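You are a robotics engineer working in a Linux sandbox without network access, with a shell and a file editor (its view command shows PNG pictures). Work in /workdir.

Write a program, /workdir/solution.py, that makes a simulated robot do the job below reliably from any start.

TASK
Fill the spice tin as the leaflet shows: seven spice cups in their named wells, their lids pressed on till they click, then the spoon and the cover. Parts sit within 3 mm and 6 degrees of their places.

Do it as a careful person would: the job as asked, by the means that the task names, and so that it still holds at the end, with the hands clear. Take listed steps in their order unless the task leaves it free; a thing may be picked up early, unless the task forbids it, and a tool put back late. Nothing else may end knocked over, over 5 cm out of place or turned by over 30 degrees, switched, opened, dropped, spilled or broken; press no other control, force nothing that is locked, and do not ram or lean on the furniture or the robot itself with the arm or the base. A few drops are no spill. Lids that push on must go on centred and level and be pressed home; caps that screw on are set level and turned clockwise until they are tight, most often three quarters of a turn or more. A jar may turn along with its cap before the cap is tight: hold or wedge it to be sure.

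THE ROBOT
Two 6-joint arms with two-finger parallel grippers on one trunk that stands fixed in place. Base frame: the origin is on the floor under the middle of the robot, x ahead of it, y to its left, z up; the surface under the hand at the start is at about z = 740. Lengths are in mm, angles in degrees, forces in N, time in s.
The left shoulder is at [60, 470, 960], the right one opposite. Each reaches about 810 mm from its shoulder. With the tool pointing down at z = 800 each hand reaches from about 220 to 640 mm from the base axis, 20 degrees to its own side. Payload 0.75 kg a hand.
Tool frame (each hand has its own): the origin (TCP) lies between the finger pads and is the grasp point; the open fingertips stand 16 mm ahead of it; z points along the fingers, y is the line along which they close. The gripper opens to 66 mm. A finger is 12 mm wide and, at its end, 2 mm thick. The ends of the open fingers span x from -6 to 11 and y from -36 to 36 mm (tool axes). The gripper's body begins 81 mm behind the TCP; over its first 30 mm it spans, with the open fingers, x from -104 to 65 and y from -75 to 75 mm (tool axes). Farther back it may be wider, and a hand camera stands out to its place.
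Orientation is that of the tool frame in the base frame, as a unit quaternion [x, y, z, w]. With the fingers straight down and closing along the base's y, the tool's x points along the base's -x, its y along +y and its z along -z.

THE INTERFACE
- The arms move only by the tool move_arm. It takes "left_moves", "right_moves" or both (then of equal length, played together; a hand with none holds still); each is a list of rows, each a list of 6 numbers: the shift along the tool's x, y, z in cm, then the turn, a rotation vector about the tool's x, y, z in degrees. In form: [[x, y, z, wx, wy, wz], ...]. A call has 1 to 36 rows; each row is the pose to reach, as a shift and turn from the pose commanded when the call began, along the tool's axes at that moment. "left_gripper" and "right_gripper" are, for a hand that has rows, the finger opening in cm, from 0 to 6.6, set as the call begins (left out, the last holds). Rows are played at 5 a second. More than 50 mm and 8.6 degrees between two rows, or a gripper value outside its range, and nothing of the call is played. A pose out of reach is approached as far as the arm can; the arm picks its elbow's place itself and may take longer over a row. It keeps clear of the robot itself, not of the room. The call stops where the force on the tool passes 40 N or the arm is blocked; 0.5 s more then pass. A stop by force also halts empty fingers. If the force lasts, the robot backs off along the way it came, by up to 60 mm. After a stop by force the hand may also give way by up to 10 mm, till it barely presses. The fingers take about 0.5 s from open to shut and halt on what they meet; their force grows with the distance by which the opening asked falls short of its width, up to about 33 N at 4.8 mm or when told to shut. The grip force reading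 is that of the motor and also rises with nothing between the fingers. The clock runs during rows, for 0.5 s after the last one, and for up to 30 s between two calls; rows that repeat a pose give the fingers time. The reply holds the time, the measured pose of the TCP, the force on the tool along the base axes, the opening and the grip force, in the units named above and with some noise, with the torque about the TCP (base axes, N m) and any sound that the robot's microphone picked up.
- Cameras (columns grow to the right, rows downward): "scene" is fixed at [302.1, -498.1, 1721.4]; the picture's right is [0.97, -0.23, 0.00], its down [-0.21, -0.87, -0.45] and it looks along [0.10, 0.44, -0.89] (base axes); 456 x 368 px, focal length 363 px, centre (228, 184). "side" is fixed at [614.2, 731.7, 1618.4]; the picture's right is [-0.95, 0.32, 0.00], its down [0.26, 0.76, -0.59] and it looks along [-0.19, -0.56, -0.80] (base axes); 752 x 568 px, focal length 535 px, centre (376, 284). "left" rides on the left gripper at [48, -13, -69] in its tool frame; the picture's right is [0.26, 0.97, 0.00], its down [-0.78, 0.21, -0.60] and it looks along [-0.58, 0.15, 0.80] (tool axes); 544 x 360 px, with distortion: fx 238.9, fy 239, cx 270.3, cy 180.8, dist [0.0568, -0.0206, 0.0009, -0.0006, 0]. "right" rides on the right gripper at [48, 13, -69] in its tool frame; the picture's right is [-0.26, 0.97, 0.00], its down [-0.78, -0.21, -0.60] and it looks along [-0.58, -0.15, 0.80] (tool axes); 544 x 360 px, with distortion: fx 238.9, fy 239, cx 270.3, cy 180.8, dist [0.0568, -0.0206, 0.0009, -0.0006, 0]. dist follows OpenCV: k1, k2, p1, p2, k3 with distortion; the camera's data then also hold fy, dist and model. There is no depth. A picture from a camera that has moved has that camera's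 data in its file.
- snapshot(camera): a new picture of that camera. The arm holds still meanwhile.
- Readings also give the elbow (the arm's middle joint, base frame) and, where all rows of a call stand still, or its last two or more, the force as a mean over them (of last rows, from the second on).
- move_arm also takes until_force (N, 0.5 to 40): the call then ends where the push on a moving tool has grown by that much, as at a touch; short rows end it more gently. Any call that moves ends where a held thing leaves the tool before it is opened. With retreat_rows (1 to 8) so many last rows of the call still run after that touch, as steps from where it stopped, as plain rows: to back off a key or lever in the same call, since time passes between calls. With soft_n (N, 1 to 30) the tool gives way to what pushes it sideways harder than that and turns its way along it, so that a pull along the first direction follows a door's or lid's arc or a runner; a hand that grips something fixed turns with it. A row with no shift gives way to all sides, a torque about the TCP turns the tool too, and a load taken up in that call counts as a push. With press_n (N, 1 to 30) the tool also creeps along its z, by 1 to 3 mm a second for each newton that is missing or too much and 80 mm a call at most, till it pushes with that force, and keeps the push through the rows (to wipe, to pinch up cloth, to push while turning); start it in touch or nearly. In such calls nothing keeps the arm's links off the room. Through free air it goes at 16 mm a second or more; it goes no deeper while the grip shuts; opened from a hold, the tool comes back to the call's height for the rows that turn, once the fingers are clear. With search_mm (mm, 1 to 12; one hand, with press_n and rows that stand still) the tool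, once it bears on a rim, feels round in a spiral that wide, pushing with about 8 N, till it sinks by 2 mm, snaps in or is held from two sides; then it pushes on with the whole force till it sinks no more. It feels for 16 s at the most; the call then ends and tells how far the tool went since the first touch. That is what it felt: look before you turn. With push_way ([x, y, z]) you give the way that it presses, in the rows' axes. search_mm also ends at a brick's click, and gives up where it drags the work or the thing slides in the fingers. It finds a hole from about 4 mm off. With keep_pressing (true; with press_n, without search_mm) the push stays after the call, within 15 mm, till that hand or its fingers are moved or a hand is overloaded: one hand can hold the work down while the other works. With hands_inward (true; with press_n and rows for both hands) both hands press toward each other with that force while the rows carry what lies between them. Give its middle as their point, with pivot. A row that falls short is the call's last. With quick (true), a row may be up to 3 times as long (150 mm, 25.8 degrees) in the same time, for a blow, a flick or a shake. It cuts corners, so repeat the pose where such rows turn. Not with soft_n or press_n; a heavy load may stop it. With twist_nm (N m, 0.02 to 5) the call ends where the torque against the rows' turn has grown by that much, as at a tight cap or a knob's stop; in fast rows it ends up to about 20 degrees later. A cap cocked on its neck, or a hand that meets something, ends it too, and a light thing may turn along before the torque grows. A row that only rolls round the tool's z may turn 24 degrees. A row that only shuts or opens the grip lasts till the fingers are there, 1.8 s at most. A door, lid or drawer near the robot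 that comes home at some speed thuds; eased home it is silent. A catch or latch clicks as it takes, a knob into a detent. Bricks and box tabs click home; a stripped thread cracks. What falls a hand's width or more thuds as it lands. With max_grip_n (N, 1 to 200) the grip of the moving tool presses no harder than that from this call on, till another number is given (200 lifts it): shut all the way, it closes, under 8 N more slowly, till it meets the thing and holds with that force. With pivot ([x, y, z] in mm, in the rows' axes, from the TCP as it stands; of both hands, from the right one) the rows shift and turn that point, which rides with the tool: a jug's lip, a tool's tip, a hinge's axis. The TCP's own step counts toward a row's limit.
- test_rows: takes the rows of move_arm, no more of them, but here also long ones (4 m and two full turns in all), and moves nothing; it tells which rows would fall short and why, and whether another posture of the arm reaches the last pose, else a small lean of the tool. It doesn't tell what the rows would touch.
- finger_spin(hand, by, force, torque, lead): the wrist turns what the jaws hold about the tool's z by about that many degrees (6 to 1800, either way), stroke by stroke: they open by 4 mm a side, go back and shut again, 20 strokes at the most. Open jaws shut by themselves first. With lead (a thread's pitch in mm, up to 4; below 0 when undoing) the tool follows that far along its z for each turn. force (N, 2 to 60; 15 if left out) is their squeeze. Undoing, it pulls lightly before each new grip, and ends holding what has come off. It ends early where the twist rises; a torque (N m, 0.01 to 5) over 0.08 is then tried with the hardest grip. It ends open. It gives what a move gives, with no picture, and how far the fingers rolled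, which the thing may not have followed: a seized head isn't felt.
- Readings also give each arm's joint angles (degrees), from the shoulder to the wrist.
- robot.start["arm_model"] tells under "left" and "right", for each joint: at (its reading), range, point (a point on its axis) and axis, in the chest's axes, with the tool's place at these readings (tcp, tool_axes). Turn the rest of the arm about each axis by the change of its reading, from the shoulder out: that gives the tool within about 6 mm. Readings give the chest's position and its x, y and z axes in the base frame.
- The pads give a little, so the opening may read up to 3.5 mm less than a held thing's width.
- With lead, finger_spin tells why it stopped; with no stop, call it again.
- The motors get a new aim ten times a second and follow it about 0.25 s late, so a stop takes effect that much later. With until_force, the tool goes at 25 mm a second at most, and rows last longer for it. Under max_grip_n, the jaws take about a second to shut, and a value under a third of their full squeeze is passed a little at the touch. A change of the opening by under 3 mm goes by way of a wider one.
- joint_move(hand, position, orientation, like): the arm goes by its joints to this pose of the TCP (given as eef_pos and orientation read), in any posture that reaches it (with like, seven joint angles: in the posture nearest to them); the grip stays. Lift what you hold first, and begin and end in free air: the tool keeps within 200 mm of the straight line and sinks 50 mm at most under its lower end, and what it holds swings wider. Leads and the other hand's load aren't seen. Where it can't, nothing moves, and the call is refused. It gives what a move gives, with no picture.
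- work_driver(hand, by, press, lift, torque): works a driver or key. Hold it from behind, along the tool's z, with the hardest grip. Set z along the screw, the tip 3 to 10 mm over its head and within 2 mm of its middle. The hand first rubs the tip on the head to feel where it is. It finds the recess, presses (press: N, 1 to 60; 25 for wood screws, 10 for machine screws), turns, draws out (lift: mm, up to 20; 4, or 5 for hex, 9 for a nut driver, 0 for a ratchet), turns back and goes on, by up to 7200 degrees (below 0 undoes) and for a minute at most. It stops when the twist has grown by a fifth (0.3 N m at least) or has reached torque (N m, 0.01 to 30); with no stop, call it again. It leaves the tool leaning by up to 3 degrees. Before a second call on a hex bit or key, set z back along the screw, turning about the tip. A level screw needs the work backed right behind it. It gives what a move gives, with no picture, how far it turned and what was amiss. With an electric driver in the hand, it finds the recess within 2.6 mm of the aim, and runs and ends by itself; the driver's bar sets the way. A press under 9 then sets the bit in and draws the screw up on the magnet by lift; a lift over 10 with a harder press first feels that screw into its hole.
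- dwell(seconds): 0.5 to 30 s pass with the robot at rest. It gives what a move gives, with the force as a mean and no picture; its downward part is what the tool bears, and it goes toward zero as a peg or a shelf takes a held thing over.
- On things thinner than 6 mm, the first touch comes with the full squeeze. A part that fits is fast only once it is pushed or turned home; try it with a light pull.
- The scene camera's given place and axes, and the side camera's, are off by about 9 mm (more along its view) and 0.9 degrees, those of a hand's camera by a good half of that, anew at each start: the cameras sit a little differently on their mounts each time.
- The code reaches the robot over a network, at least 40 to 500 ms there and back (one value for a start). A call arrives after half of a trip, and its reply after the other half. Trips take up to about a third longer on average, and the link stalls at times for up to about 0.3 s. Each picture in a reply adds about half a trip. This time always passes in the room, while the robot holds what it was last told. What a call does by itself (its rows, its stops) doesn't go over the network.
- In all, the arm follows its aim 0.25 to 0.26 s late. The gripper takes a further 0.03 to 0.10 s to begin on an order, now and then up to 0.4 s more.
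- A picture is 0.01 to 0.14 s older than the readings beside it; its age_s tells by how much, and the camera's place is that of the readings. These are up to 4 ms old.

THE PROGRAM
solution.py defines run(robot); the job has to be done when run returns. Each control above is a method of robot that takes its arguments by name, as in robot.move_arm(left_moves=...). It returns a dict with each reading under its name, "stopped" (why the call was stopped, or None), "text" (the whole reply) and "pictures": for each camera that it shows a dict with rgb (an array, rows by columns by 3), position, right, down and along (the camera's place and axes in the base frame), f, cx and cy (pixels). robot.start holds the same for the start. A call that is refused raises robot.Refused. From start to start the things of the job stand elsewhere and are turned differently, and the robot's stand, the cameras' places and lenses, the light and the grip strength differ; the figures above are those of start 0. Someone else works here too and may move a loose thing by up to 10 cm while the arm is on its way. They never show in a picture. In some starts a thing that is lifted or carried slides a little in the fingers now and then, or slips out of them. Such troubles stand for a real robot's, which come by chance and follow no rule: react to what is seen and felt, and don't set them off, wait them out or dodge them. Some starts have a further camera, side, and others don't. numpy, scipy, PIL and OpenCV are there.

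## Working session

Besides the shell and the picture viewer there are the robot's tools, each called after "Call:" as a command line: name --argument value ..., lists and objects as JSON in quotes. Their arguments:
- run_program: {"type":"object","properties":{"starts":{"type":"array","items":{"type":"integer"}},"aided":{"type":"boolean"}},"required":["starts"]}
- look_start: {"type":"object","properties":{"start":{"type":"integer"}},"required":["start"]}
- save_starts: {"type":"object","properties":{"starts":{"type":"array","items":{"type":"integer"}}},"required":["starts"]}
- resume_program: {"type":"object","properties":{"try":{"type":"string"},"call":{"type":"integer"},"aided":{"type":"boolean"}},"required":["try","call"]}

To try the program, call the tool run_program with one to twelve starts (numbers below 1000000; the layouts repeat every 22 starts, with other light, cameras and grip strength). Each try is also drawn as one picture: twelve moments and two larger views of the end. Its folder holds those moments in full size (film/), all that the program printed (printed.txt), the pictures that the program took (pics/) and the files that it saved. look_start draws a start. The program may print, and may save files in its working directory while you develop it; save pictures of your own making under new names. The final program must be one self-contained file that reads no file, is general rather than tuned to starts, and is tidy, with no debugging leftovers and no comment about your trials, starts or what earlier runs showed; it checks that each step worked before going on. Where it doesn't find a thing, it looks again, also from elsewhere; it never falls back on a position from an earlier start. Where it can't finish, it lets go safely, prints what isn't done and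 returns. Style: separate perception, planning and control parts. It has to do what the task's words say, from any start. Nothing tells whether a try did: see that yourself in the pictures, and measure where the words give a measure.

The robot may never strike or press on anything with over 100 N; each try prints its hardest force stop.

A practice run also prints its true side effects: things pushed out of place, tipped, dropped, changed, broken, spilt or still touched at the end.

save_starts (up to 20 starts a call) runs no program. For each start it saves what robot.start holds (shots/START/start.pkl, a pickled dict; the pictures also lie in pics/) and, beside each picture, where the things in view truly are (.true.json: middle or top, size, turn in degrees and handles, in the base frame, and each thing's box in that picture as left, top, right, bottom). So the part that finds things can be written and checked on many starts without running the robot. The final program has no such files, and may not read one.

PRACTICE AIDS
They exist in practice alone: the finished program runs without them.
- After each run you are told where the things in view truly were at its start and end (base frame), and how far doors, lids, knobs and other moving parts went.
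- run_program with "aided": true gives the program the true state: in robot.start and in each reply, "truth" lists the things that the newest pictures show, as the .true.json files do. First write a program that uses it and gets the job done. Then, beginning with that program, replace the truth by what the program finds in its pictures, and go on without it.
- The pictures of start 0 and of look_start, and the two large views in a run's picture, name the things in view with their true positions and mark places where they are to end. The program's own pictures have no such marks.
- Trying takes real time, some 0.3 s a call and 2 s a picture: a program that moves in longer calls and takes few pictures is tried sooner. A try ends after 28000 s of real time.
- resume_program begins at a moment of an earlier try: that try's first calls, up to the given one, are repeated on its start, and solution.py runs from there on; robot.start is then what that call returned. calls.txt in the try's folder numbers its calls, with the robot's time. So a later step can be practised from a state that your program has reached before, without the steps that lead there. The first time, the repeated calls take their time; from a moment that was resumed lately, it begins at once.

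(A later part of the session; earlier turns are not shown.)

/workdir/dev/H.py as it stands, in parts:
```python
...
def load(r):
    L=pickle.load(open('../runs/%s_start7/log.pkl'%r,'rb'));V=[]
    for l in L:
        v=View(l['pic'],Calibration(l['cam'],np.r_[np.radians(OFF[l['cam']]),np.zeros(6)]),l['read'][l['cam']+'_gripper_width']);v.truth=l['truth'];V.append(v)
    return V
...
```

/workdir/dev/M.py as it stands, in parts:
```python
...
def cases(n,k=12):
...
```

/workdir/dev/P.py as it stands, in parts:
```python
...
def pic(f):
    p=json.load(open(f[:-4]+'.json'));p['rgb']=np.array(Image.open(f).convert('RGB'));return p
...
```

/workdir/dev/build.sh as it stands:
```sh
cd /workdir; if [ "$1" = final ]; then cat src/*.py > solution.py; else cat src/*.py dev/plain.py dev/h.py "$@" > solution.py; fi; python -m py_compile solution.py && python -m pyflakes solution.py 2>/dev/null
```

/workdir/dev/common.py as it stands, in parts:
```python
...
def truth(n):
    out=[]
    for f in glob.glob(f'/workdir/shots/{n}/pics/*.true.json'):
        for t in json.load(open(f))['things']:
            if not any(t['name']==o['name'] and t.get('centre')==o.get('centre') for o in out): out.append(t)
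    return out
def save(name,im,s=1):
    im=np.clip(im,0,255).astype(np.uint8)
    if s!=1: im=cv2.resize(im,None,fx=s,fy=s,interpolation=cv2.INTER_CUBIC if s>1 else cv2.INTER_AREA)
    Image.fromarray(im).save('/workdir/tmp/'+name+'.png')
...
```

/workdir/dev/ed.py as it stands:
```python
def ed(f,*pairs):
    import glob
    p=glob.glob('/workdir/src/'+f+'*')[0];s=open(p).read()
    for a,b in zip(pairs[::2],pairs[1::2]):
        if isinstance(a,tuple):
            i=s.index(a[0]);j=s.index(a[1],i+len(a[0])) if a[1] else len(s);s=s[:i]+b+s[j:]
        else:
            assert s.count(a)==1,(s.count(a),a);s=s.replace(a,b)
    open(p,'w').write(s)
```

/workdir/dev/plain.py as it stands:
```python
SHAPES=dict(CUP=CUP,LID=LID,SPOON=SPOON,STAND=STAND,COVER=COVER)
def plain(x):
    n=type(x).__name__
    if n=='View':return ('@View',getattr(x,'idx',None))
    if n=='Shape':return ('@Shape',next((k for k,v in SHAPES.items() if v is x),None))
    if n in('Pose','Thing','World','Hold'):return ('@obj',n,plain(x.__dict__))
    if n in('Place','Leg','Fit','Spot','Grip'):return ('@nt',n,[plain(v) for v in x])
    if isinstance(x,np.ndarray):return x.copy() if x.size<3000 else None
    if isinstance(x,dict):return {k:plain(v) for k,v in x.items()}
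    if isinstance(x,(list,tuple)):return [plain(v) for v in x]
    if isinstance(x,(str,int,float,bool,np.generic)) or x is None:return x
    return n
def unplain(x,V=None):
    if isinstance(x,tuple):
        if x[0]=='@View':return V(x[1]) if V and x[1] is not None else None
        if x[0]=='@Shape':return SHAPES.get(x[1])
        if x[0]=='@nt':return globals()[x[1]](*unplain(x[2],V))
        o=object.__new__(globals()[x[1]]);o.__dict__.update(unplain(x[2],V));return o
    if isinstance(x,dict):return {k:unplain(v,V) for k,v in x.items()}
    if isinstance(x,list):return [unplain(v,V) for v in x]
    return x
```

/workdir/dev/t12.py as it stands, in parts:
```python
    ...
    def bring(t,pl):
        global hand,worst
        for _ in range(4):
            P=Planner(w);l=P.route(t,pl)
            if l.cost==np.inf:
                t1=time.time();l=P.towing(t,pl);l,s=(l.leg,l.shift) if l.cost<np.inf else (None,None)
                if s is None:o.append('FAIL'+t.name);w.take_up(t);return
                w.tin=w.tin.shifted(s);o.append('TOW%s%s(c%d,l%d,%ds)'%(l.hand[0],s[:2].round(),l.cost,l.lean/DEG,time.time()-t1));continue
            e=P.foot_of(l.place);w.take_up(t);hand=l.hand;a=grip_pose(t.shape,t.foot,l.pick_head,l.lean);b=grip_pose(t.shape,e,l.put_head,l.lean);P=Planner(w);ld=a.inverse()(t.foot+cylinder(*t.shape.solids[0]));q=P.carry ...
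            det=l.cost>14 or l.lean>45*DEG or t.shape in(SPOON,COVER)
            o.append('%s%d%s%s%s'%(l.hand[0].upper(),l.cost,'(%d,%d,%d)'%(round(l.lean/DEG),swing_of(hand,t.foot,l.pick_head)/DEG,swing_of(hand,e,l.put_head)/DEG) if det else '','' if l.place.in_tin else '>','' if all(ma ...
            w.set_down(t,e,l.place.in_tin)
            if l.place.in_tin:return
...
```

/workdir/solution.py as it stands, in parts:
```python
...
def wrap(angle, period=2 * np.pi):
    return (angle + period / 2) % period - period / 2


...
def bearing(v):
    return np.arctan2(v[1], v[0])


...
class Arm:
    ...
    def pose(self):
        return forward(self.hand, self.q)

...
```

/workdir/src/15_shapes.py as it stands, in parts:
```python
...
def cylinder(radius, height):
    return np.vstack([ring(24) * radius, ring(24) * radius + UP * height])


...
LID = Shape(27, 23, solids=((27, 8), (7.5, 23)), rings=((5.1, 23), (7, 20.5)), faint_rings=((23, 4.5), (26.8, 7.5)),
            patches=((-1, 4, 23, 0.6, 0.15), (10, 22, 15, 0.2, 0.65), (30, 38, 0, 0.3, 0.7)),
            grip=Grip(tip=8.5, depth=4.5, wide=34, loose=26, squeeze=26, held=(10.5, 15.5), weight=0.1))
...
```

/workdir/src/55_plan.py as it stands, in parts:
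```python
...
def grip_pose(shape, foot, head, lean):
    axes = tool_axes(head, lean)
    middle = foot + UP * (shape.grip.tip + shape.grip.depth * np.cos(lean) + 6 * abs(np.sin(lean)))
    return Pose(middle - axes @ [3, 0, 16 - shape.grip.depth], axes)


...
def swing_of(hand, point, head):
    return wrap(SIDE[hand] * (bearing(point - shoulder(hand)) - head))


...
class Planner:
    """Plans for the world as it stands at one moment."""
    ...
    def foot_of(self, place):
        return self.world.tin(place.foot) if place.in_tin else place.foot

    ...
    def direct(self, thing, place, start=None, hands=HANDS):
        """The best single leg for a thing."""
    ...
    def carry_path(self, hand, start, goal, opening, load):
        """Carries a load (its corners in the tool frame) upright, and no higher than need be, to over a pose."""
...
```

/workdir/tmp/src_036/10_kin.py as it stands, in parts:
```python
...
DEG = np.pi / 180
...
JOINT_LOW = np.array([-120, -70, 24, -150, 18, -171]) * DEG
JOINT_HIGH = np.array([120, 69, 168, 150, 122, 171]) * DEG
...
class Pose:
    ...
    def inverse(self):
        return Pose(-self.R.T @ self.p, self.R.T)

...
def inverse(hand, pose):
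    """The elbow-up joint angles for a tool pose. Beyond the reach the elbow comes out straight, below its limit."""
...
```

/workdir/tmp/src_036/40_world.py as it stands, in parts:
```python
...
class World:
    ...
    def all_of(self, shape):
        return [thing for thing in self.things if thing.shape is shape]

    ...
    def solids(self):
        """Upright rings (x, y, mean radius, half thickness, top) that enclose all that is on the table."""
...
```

```bash
cd /workdir/dev; sed "s/'' if all(map(in_range,q)) else '!!'/'' if all(map(in_range,q)) else '!!%s%s'%(np.min(q,0)\/DEG,np.max(q,0)\/DEG)/" t12.py > t63.py; python t63.py "[10]"; cat > t64.py <<'E'
from M import *
N=0
for n in eval(sys.argv[1]):
    for w,t,pl in cases(n,6):
        P=Planner(w);l=P.direct(t,pl)
        if l.cost>=25:continue
        w2=copy.copy(w);w2.things=[x for x in w.things if x is not t]
        a=grip_pose(t.shape,t.foot,l.pick_head,l.lean);b=grip_pose(t.shape,P.foot_of(pl),l.put_head,l.lean);ld=a.inverse()(t.foot+cylinder(*t.shape.solids[0]));q=np.array(Planner(w2).carry_path(l.hand,a,b,50,ld));N+=1
        s=np.minimum(q-JOINT_LOW,JOINT_HIGH-q).min(0)/DEG;jump=abs(np.diff(q,axis=0)).max()/DEG
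        if s.min()<0 or jump>40:print(n,t.name,t.foot[:2].round(),l.hand,round(l.lean/DEG),round(swing_of(l.hand,t.foot,l.pick_head)/DEG),round(swing_of(l.hand,b.p,l.put_head)/DEG),'j%d %.1f jump %d'%(s.argmin(),s.min(),jump))
print(N)
E
(python t64.py "range(0,22,2)" > ../tmp/a.txt 2>&1 & python t64.py "range(1,22,2)" > ../tmp/b.txt; wait); cat ../tmp/a.txt ../tmp/b.txt | head -70
```

```text
10 9 L4 L7> R3 R6 L5 L4 L8 L15(38,-180,-11)!![  43.4    21.01   33.24  -12.12   37.79 -175.27][ 47.73  62.49 112.52  43.95  86.22 176.1 ] | L5 R4 R4 R4 R4 R5 | R13(38,135,37) R1(28,59,30)
686
708
```

```bash
cd /workdir/dev; python - <<'E'
from ed import ed
ed('55','wrap(bearing(pose.R[:, 0]) - bearing(w))])','(bearing(pose.R[:, 0]) - bearing(w)) % (2 * np.pi)])')
E
python t63.py "[10,14,0]"; (python t64.py "range(0,22,2)" > ../tmp/a.txt 2>&1 & python t64.py "range(1,22,2)" > ../tmp/b.txt; wait); cat ../tmp/a.txt ../tmp/b.txt | head; cd ..; sh dev/build.sh final; python dev/lint.py; awk 'length>120' solution.py | wc -l; grep -c -i "truth\|pickle\|open(" solution.py; cp src/* tmp/src_036/
```

```text
10 9 L4 L7> R3 R6 L5 L4 L8 L15(38,-180,-11) | L5 R4 R4 R4 R4 R5 | R13(38,135,37) R1(28,59,30)
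14 7 L3 L7 L12> R9 L10 L7 L4 L4 | L4 L4 L6 R4 R4 R5 | R5(22,56,42) R3(33,48,18)
0 7 L3 L8 L7 L7 L6 L4 L4 | L4 L4 L4 L5 R5 R7 | L5(28,34,46) R9(50,47,12)
686
708
unused []
undefined ['setback', 'trouble']
1922 lines
0
0
```

Call:
run_program --starts '[180,187,188,189,190,191,192,193]'

```text
start 180: the program ran to its end; ended at 632 s after 411 calls; force stops 0; side effects: none; picture: runs/036_start180/film.png
truly, at the start (base frame, mm): spice tin middle [517.0, 71.0, 760.0], turned -93.0 degrees; garam masala cup middle [341.0, 250.0, 761.0], turned -91.0 degrees; turmeric cup middle [360.0, 447.0, 761.0], turned 180.0 degrees; chilli cup middle [353.0, 355.0, 761.0], turned 85.0 degrees; cardamom cup middle [277.0, 447.0, 761.0], turned 89.0 degrees; mustard cup middle [470.0, 516.0, 761.0], turned -178.0 degrees; coriander cup middle [721.0, 305.0, 761.0], turned 84.0 degrees; mace cup middle [642.0, 457.0, 761.0], turned -98.0 degrees; spice spoon middle [404.0, -106.0, 774.0], turned -99.0 degrees; tin cover middle [500.0, -260.0, 787.0], turned -90.0 degrees; cup lid middle [468.0, 354.0, 751.0], turned 152.0 degrees; cup lid middle [343.0, 148.0, 751.0], turned 96.0 degrees; cup lid middle [246.0, 33.0, 751.0], turned -106.0 degrees; cup lid middle [326.0, -113.0, 751.0], turned -65.0 degrees; cup lid middle [330.0, -232.0, 751.0], turned -30.0 degrees; cup lid middle [329.0, -349.0, 751.0], turned -131.0 degrees
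truly, at the end (base frame, mm): spice tin middle [521.0, 67.0, 760.0], turned -94.0 degrees; garam masala cup middle [520.0, 68.0, 765.0], turned -58.0 degrees; turmeric cup middle [515.0, -1.0, 765.0], turned -150.0 degrees; chilli cup middle [577.0, 28.0, 765.0], turned 131.0 degrees; cardamom cup middle [583.0, 96.0, 765.0], turned 170.0 degrees; mustard cup middle [526.0, 134.0, 765.0], turned 158.0 degrees; coriander cup middle [464.0, 105.0, 765.0], turned 25.0 degrees; mace cup middle [459.0, 38.0, 765.0], turned -164.0 degrees; spice spoon middle [432.0, 74.0, 786.0], turned -95.0 degrees; tin cover middle [521.0, 68.0, 801.0], turned -102.0 degrees; cup lid middle [520.0, 68.0, 793.0], turned 174.0 degrees; cup lid middle [526.0, 134.0, 793.0], turned 145.0 degrees; cup lid middle [583.0, 96.0, 793.0], turned -33.0 degrees; cup lid middle [577.0, 28.0, 793.0], turned -35.0 degrees; cup lid middle [464.0, 105.0, 793.0], turned -34.0 degrees; cup lid middle [515.0, -1.0, 793.0], turned -175.0 degrees
The tin is filled and covered.

start 187: the program ran to its end; ended at 733 s after 423 calls; force stops 0; side effects: none; picture: runs/036_start187/film.png
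truly, at the start (base frame, mm): spice tin middle [480.0, 159.0, 760.0], turned 91.0 degrees; garam masala cup middle [444.0, 575.0, 761.0], turned -109.0 degrees; turmeric cup middle [662.0, 514.0, 761.0], turned -116.0 degrees; chilli cup middle [392.0, 456.0, 761.0], turned -142.0 degrees; cardamom cup middle [553.0, 555.0, 761.0], turned 91.0 degrees; mustard cup middle [553.0, 331.0, 761.0], turned 88.0 degrees; coriander cup middle [384.0, 340.0, 761.0], turned 54.0 degrees; mace cup middle [295.0, 440.0, 761.0], turned -165.0 degrees; spice spoon middle [460.0, -15.0, 774.0], turned -112.0 degrees; tin cover middle [511.0, -187.0, 787.0], turned 95.0 degrees; cup lid middle [316.0, 222.0, 751.0], turned 87.0 degrees; cup lid middle [305.0, 138.0, 751.0], turned -81.0 degrees; cup lid middle [315.0, 57.0, 751.0], turned -76.0 degrees; cup lid middle [300.0, -25.0, 751.0], turned -84.0 degrees; cup lid middle [330.0, -142.0, 751.0], turned -93.0 degrees; cup lid middle [331.0, -251.0, 751.0], turned 26.0 degrees
truly, at the end (base frame, mm): spice tin middle [480.0, 159.0, 760.0], turned 91.0 degrees; garam masala cup middle [479.0, 159.0, 765.0], turned -132.0 degrees; turmeric cup middle [480.0, 227.0, 765.0], turned 173.0 degrees; chilli cup middle [422.0, 192.0, 765.0], turned -121.0 degrees; cardamom cup middle [422.0, 125.0, 765.0], turned 15.0 degrees; mustard cup middle [482.0, 92.0, 765.0], turned 8.0 degrees; coriander cup middle [540.0, 126.0, 765.0], turned 149.0 degrees; mace cup middle [539.0, 194.0, 765.0], turned -126.0 degrees; spice spoon middle [569.0, 160.0, 786.0], turned -97.0 degrees; tin cover middle [480.0, 160.0, 801.0], turned 96.0 degrees; cup lid middle [540.0, 126.0, 793.0], turned 149.0 degrees; cup lid middle [479.0, 159.0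, 793.0], turned -23.0 degrees; cup lid middle [422.0, 192.0, 793.0], turned -74.0 degrees; cup lid middle [539.0, 194.0, 793.0], turned -37.0 degrees; cup lid middle [480.0, 227.0, 793.0], turned -94.0 degrees; cup lid middle [422.0, 125.0, 793.0], turned -6.0 degrees
Setback: the cardamom cup is not where it was.
The tin is filled and covered.

start 188: the program ran to its end; ended at 796 s after 439 calls; force stops 0; side effects: none; picture: runs/036_start188/film.png
truly, at the start (base frame, mm): spice tin middle [501.0, 100.0, 760.0], turned -87.0 degrees; garam masala cup middle [461.0, 375.0, 761.0], turned 134.0 degrees; turmeric cup middle [651.0, 378.0, 761.0], turned -8.0 degrees; chilli cup middle [380.0, 366.0, 761.0], turned -3.0 degrees; cardamom cup middle [553.0, 516.0, 761.0], turned -50.0 degrees; mustard cup middle [296.0, 532.0, 761.0], turned 46.0 degrees; coriander cup middle [590.0, 286.0, 761.0], turned -71.0 degrees; mace cup middle [327.0, 210.0, 761.0], turned 35.0 degrees; spice spoon middle [389.0, -86.0, 774.0], turned -86.0 degrees; tin cover middle [547.0, -192.0, 787.0], turned 178.0 degrees; cup lid middle [281.0, 361.0, 751.0], turned 169.0 degrees; cup lid middle [313.0, 60.0, 751.0], turned -74.0 degrees; cup lid middle [297.0, -84.0, 751.0], turned -130.0 degrees; cup lid middle [307.0, -384.0, 751.0], turned 139.0 degrees; cup lid middle [360.0, -193.0, 751.0], turned 177.0 degrees; cup lid middle [319.0, -277.0, 751.0], turned 98.0 degrees
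truly, at the end (base frame, mm): spice tin middle [502.0, 98.0, 760.0], turned -87.0 degrees; garam masala cup middle [501.0, 98.0, 765.0], turned -169.0 degrees; turmeric cup middle [507.0, 31.0, 765.0], turned -68.0 degrees; chilli cup middle [564.0, 67.0, 765.0], turned 61.0 degrees; cardamom cup middle [559.0, 135.0, 765.0], turned -98.0 degrees; mustard cup middle [498.0, 166.0, 765.0], turned 48.0 degrees; coriander cup middle [441.0, 129.0, 765.0], turned -98.0 degrees; mace cup middle [446.0, 62.0, 765.0], turned 55.0 degrees; spice spoon middle [413.0, 92.0, 786.0], turned -88.0 degrees; tin cover middle [502.0, 99.0, 801.0], turned 165.0 degrees; cup lid middle [564.0, 67.0, 793.0], turned -125.0 degrees; cup lid middle [498.0, 166.0, 793.0], turned -39.0 degrees; cup lid middle [559.0, 135.0, 793.0], turned -97.0 degrees; cup lid middle [441.0, 129.0, 793.0], turned 120.0 degrees; cup lid middle [501.0, 98.0, 793.0], turned 157.0 degrees; cup lid middle [446.0, 62.0, 793.0], turned 56.0 degrees
Setback: the cardamom cup is not where it was.
Setback: the move stopped: stopped in row 12 (left hand): the held thing left the tool; the commanded pose is now the measured one.
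The tin is filled and covered.

start 189: the program ran to its end; ended at 830 s after 446 calls; force stops 0; side effects: none; picture: runs/036_start189/film.png
truly, at the start (base frame, mm): spice tin middle [468.0, 90.0, 760.0], turned -88.0 degrees; garam masala cup middle [514.0, 273.0, 761.0], turned -44.0 degrees; turmeric cup middle [380.0, 600.0, 761.0], turned -73.0 degrees; chilli cup middle [289.0, 247.0, 761.0], turned 131.0 degrees; cardamom cup middle [523.0, 477.0, 761.0], turned 119.0 degrees; mustard cup middle [263.0, 490.0, 761.0], turned 57.0 degrees; coriander cup middle [388.0, 472.0, 761.0], turned -138.0 degrees; mace cup middle [329.0, 357.0, 761.0], turned 52.0 degrees; spice spoon middle [353.0, -72.0, 774.0], turned -92.0 degrees; tin cover middle [472.0, -241.0, 787.0], turned -83.0 degrees; cup lid middle [239.0, 352.0, 751.0], turned -133.0 degrees; cup lid middle [252.0, -249.0, 751.0], turned 51.0 degrees; cup lid middle [265.0, -4.0, 751.0], turned -63.0 degrees; cup lid middle [291.0, 143.0, 751.0], turned 147.0 degrees; cup lid middle [307.0, -432.0, 751.0], turned 175.0 degrees; cup lid middle [269.0, -120.0, 751.0], turned -65.0 degrees
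truly, at the end (base frame, mm): spice tin middle [469.0, 88.0, 760.0], turned -88.0 degrees; garam masala cup middle [468.0, 88.0, 765.0], turned -35.0 degrees; turmeric cup middle [472.0, 20.0, 765.0], turned -131.0 degrees; chilli cup middle [530.0, 56.0, 765.0], turned -164.0 degrees; cardamom cup middle [527.0, 123.0, 765.0], turned 94.0 degrees; mustard cup middle [467.0, 155.0, 765.0], turned 115.0 degrees; coriander cup middle [409.0, 121.0, 765.0], turned -134.0 degrees; mace cup middle [412.0, 53.0, 765.0], turned 67.0 degrees; spice spoon middle [381.0, 85.0, 786.0], turned -88.0 degrees; tin cover middle [469.0, 88.0, 801.0], turned -100.0 degrees; cup lid middle [530.0, 56.0, 793.0], turned -52.0 degrees; cup lid middle [412.0, 53.0, 793.0], turned -5.0 degrees; cup lid middle [468.0, 88.0, 793.0], turned -21.0 degrees; cup lid middle [527.0, 123.0, 793.0], turned -147.0 degrees; cup lid middle [409.0, 121.0, 793.0], turned 155.0 degrees; cup lid middle [467.0, 155.0, 793.0], turned -48.0 degrees
Setback: the move stopped: stopped in row 8 (left hand): the held thing left the tool; the commanded pose is now the measured one.
Setback: the chilli cup is not where it was.
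The tin is filled and covered.

start 190: the program ran to its end; ended at 844 s after 512 calls; force stops 0; side effects: none; picture: runs/036_start190/film.png
truly, at the start (base frame, mm): spice tin middle [543.0, 9.0, 760.0], turned -87.0 degrees; garam masala cup middle [370.0, 115.0, 761.0], turned 84.0 degrees; turmeric cup middle [467.0, 493.0, 761.0], turned -174.0 degrees; chilli cup middle [416.0, 217.0, 761.0], turned 79.0 degrees; cardamom cup middle [456.0, 333.0, 761.0], turned -92.0 degrees; mustard cup middle [351.0, 343.0, 761.0], turned -85.0 degrees; coriander cup middle [578.0, 366.0, 761.0], turned 113.0 degrees; mace cup middle [551.0, 479.0, 761.0], turned 39.0 degrees; spice spoon middle [427.0, -192.0, 774.0], turned -86.0 degrees; tin cover middle [585.0, -317.0, 787.0], turned -90.0 degrees; cup lid middle [335.0, 227.0, 751.0], turned -173.0 degrees; cup lid middle [378.0, 15.0, 751.0], turned -89.0 degrees; cup lid middle [346.0, -91.0, 751.0], turned -70.0 degrees; cup lid middle [347.0, -170.0, 751.0], turned -92.0 degrees; cup lid middle [413.0, -272.0, 751.0], turned 167.0 degrees; cup lid middle [327.0, -456.0, 751.0], turned -144.0 degrees
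truly, at the end (base frame, mm): spice tin middle [552.0, -1.0, 760.0], turned -85.0 degrees; garam masala cup middle [553.0, -1.0, 765.0], turned 139.0 degrees; turmeric cup middle [557.0, -69.0, 765.0], turned -177.0 degrees; chilli cup middle [613.0, -30.0, 765.0], turned 52.0 degrees; cardamom cup middle [609.0, 37.0, 765.0], turned -70.0 degrees; mustard cup middle [547.0, 66.0, 765.0], turned -56.0 degrees; coriander cup middle [492.0, 27.0, 765.0], turned 93.0 degrees; mace cup middle [497.0, -40.0, 765.0], turned -47.0 degrees; spice spoon middle [463.0, -9.0, 786.0], turned -86.0 degrees; tin cover middle [553.0, -1.0, 801.0], turned -93.0 degrees; cup lid middle [609.0, 37.0, 793.0], turned -121.0 degrees; cup lid middle [492.0, 27.0, 793.0], turned -62.0 degrees; cup lid middle [547.0, 66.0, 793.0], turned -45.0 degrees; cup lid middle [553.0, -1.0, 793.0], turned -144.0 degrees; cup lid middle [557.0, -69.0, 793.0], turned 142.0 degrees; spoon holder middle [426.0, -192.0, 752.0], turned -86.0 degrees
Setback: the tin was lost from sight.
The tin is filled and covered.

start 191: the program ran to its end; ended at 754 s after 460 calls; force stops 0; side effects: none; picture: runs/036_start191/film.png
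truly, at the start (base frame, mm): spice tin middle [513.0, -5.0, 760.0], turned -95.0 degrees; garam masala cup middle [329.0, 39.0, 761.0], turned 82.0 degrees; turmeric cup middle [440.0, 366.0, 761.0], turned 106.0 degrees; chilli cup middle [581.0, 192.0, 761.0], turned -174.0 degrees; cardamom cup middle [431.0, 504.0, 761.0], turned 85.0 degrees; mustard cup middle [376.0, 189.0, 761.0], turned -81.0 degrees; coriander cup middle [654.0, 403.0, 761.0], turned 15.0 degrees; mace cup middle [331.0, 307.0, 761.0], turned 46.0 degrees; spice spoon middle [384.0, -171.0, 774.0], turned -95.0 degrees; tin cover middle [598.0, -423.0, 787.0], turned -79.0 degrees; cup lid middle [286.0, 138.0, 751.0], turned -88.0 degrees; cup lid middle [298.0, -39.0, 751.0], turned 96.0 degrees; cup lid middle [583.0, -178.0, 751.0], turned -178.0 degrees; cup lid middle [291.0, -200.0, 751.0], turned -78.0 degrees; cup lid middle [336.0, -279.0, 751.0], turned 179.0 degrees; cup lid middle [334.0, -406.0, 751.0], turned 156.0 degrees
truly, at the end (base frame, mm): spice tin middle [517.0, -9.0, 760.0], turned -95.0 degrees; garam masala cup middle [518.0, -9.0, 765.0], turned 48.0 degrees; turmeric cup middle [510.0, -78.0, 765.0], turned 124.0 degrees; chilli cup middle [573.0, -48.0, 765.0], turned 177.0 degrees; cardamom cup middle [580.0, 19.0, 765.0], turned 77.0 degrees; mustard cup middle [522.0, 58.0, 765.0], turned -15.0 degrees; coriander cup middle [463.0, 29.0, 765.0], turned -32.0 degrees; mace cup middle [455.0, -37.0, 765.0], turned 99.0 degrees; spice spoon middle [428.0, -1.0, 786.0], turned -96.0 degrees; tin cover middle [518.0, -9.0, 801.0], turned -63.0 degrees; cup lid middle [580.0, 19.0, 793.0], turned -18.0 degrees; cup lid middle [522.0, 58.0, 793.0],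 turned 133.0 degrees; cup lid middle [455.0, -37.0, 793.0], turned -160.0 degrees; cup lid middle [510.0, -78.0, 793.0], turned -126.0 degrees; cup lid middle [463.0, 29.0, 793.0], turned 137.0 degrees; cup lid middle [518.0, -9.0, 793.0], turned 125.0 degrees
Setback: the move stopped: stopped in row 8 (left hand): the held thing left the tool; the commanded pose is now the measured one.
Setback: the chilli cup is not where it was.
The tin is filled and covered.

start 192: the program ran to its end; ended at 819 s after 459 calls; force stops 0; side effects: none; picture: runs/036_start192/film.png
truly, at the start (base frame, mm): spice tin middle [504.0, 7.0, 760.0], turned -87.0 degrees; garam masala cup middle [381.0, 485.0, 761.0], turned 153.0 degrees; turmeric cup middle [576.0, 192.0, 761.0], turned 165.0 degrees; chilli cup middle [348.0, 403.0, 761.0], turned -8.0 degrees; cardamom cup middle [682.0, 356.0, 761.0], turned 168.0 degrees; mustard cup middle [508.0, 376.0, 761.0], turned -179.0 degrees; coriander cup middle [587.0, 436.0, 761.0], turned 5.0 degrees; mace cup middle [342.0, 261.0, 761.0], turned -5.0 degrees; spice spoon middle [432.0, -155.0, 774.0], turned -80.0 degrees; tin cover middle [500.0, -310.0, 787.0], turned -90.0 degrees; cup lid middle [326.0, 107.0, 751.0], turned -97.0 degrees; cup lid middle [294.0, 24.0, 751.0], turned 179.0 degrees; cup lid middle [299.0, -102.0, 751.0], turned 75.0 degrees; cup lid middle [292.0, -182.0, 751.0], turned -86.0 degrees; cup lid middle [296.0, -281.0, 751.0], turned 122.0 degrees; cup lid middle [298.0, -397.0, 751.0], turned -125.0 degrees
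truly, at the end (base frame, mm): spice tin middle [504.0, 7.0, 760.0], turned -87.0 degrees; garam masala cup middle [504.0, 8.0, 765.0], turned 158.0 degrees; turmeric cup middle [509.0, -60.0, 765.0], turned 179.0 degrees; chilli cup middle [566.0, -23.0, 765.0], turned 15.0 degrees; cardamom cup middle [560.0, 44.0, 765.0], turned 132.0 degrees; mustard cup middle [500.0, 75.0, 765.0], turned 168.0 degrees; coriander cup middle [444.0, 39.0, 765.0], turned -10.0 degrees; mace cup middle [448.0, -29.0, 765.0], turned 10.0 degrees; spice spoon middle [415.0, 3.0, 786.0], turned -87.0 degrees; tin cover middle [504.0, 8.0, 801.0], turned -99.0 degrees; cup lid middle [500.0, 75.0, 793.0], turned -49.0 degrees; cup lid middle [444.0, 39.0, 793.0], turned -138.0 degrees; cup lid middle [560.0, 44.0, 793.0], turned 108.0 degrees; cup lid middle [566.0, -23.0, 793.0], turned -137.0 degrees; cup lid middle [448.0, -29.0, 793.0], turned 78.0 degrees; cup lid middle [504.0, 8.0, 793.0], turned -175.0 degrees
The tin is filled and covered.

start 193: the program ran to its end; ended at 629 s after 404 calls; force stops 0; side effects: none; picture: runs/036_start193/film.png
truly, at the start (base frame, mm): spice tin middle [487.0, 106.0, 760.0], turned -93.0 degrees; garam masala cup middle [318.0, 589.0, 761.0], turned 86.0 degrees; turmeric cup middle [467.0, 582.0, 761.0], turned -36.0 degrees; chilli cup middle [314.0, 330.0, 761.0], turned 179.0 degrees; cardamom cup middle [754.0, 480.0, 761.0], turned -53.0 degrees; mustard cup middle [610.0, 282.0, 761.0], turned 51.0 degrees; coriander cup middle [706.0, 361.0, 761.0], turned -69.0 degrees; mace cup middle [415.0, 444.0, 761.0], turned -142.0 degrees; spice spoon middle [446.0, -63.0, 774.0], turned -116.0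 degrees; tin cover middle [554.0, -249.0, 787.0], turned -91.0 degrees; cup lid middle [317.0, 191.0, 751.0], turned -103.0 degrees; cup lid middle [299.0, 96.0, 751.0], turned 26.0 degrees; cup lid middle [361.0, -308.0, 751.0], turned -162.0 degrees; cup lid middle [340.0, -79.0, 751.0], turned 37.0 degrees; cup lid middle [331.0, -212.0, 751.0], turned -87.0 degrees; cup lid middle [309.0, -397.0, 751.0], turned -126.0 degrees
truly, at the end (base frame, mm): spice tin middle [487.0, 106.0, 760.0], turned -93.0 degrees; garam masala cup middle [487.0, 105.0, 765.0], turned 70.0 degrees; turmeric cup middle [484.0, 37.0, 765.0], turned -84.0 degrees; chilli cup middle [545.0, 68.0, 765.0], turned -132.0 degrees; cardamom cup middle [549.0, 136.0, 765.0], turned -117.0 degrees; mustard cup middle [492.0, 173.0, 765.0], turned 20.0 degrees; coriander cup middle [430.0, 142.0, 765.0], turned -130.0 degrees; mace cup middle [427.0, 74.0, 765.0], turned -154.0 degrees; spice spoon middle [399.0, 111.0, 786.0], turned -93.0 degrees; tin cover middle [488.0, 106.0, 801.0], turned -97.0 degrees; cup lid middle [492.0, 173.0, 793.0], turned -55.0 degrees; cup lid middle [549.0, 136.0, 793.0], turned 88.0 degrees; cup lid middle [484.0, 37.0, 793.0], turned 166.0 degrees; cup lid middle [545.0, 68.0, 793.0], turned 60.0 degrees; cup lid middle [430.0, 142.0, 793.0], turned -113.0 degrees; cup lid middle [487.0, 105.0, 793.0], turned -160.0 degrees
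The tin is filled and covered.
```

```bash
cd /workdir; cd dev; cat > t65.py <<'E'
from P import *
ims=[]
for d in sorted(glob.glob('/workdir/runs/%s_start*'%sys.argv[1])):
    f=sorted(glob.glob(d+'/pics/*.png'))[-1];im=pic(f)['rgb'].copy();cv2.putText(im,d[-3:],(5,25),0,.9,(255,0,255),2);ims.append(im)
while len(ims)%3:ims.append(0*ims[0])
Image.fromarray(np.vstack([np.hstack(ims[i:i+3]) for i in range(0,len(ims),3)])).save('/workdir/tmp/last%s.png'%sys.argv[1])
E
python t65.py 036
```

```text
(no output)
```

View /workdir/tmp/last036.png

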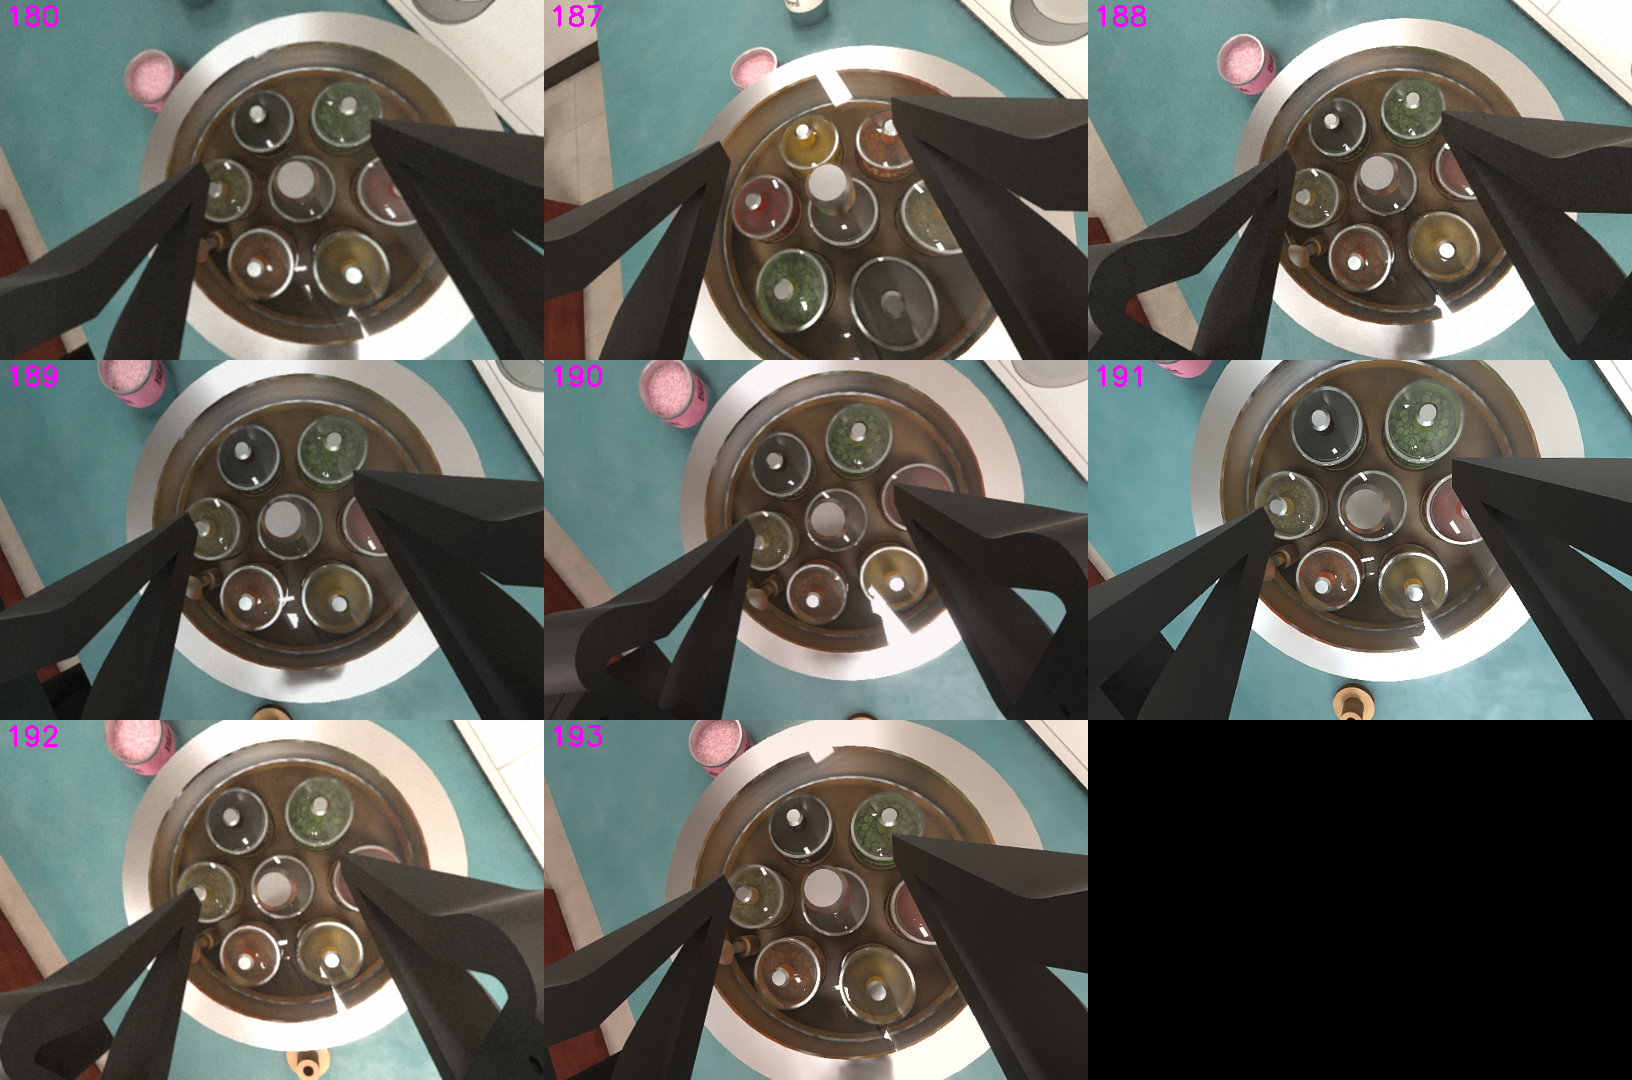

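View /workdir/runs/036_start190/film.png

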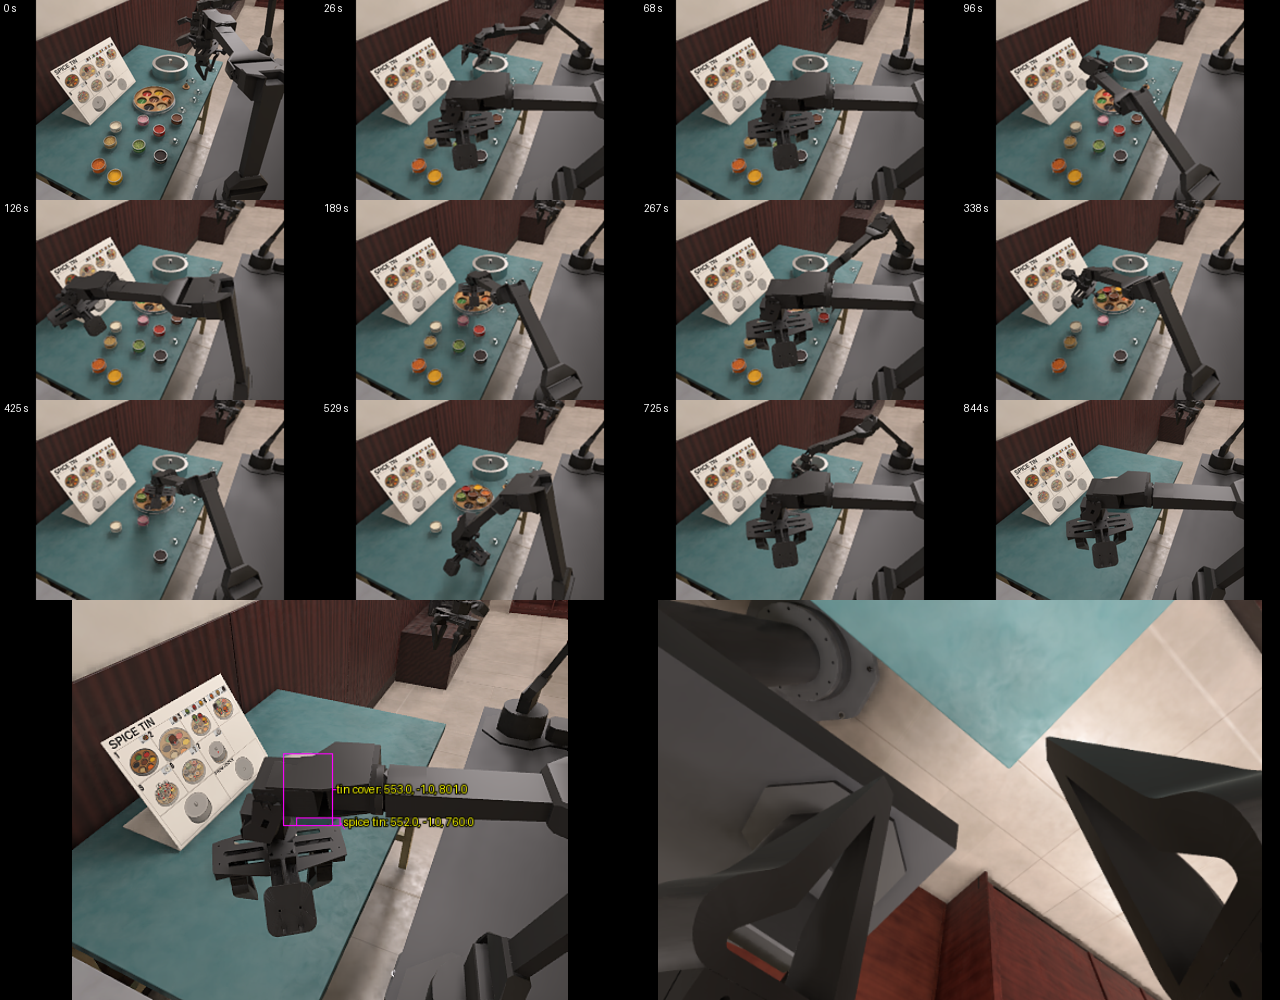

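```bash
cd /workdir; ls runs/036_start190/film; cd dev; python - <<'E'
from P import *
F=sorted(glob.glob('/workdir/runs/036_start190/film/*'))
a,b=[Image.open(f).convert('RGB') for f in (F[0],F[-1])];print(a.size,F[0],F[-1])
P=sorted(glob.glob('/workdir/runs/036_start190/pics/*.png'));print([p.split('/')[-1] for p in P[-12:]])
im=Image.new('RGB',(1632,568+360));im.paste(a,(0,0));im.paste(b,(760,0))
for i,f in enumerate((P[-10],P[-6],P[-5])):im.paste(Image.open(f),(544*i,568))
im.save('/workdir/tmp/a190.png')
print([(t['name'],t['centre']) for t in truth(14) if 'lid' in t['name']])
w=unplain(pickle.load(open('/workdir/tmp/worlds0.pkl','rb'))[14][0]);print([t.foot for t in w.all_of(LID)])
E
```

```text
00_0s.png
01_26s.png
02_68s.png
03_96s.png
04_126s.png
05_189s.png
06_267s.png
07_338s.png
08_425s.png
09_529s.png
10_725s.png
11_844s.png
(640, 400) /workdir/runs/036_start190/film/00_0s.png /workdir/runs/036_start190/film/11_844s.png
['493_right.png', '502_right.png', '513_right.png', '515_right.png', '517_right.png', '519_right.png', '527_right.png', '539_right.png', '541_right.png', '543_right.png', '551_right.png', '559_right.png']
[('cup lid', [335.0, 227.0, 751.0]), ('cup lid', [378.0, 15.0, 751.0]), ('cup lid', [346.0, -91.0, 751.0]), ('cup lid', [347.0, -170.0, 751.0]), ('cup lid', [413.0, -272.0, 751.0]), ('cup lid', [327.0, -456.0, 751.0])]
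[array([ 348.72, -166.61,  740.  ]), array([378.86,  15.79, 740.  ]), array([332.88, 227.66, 740.  ]), array([ 567.3 , -538.36,  740.  ]), array([ 328.78, -452.9 ,  740.  ]), array([ 413.86, -268.46,  740.  ]), array([347.42, -87.31, 740.  ])]
```

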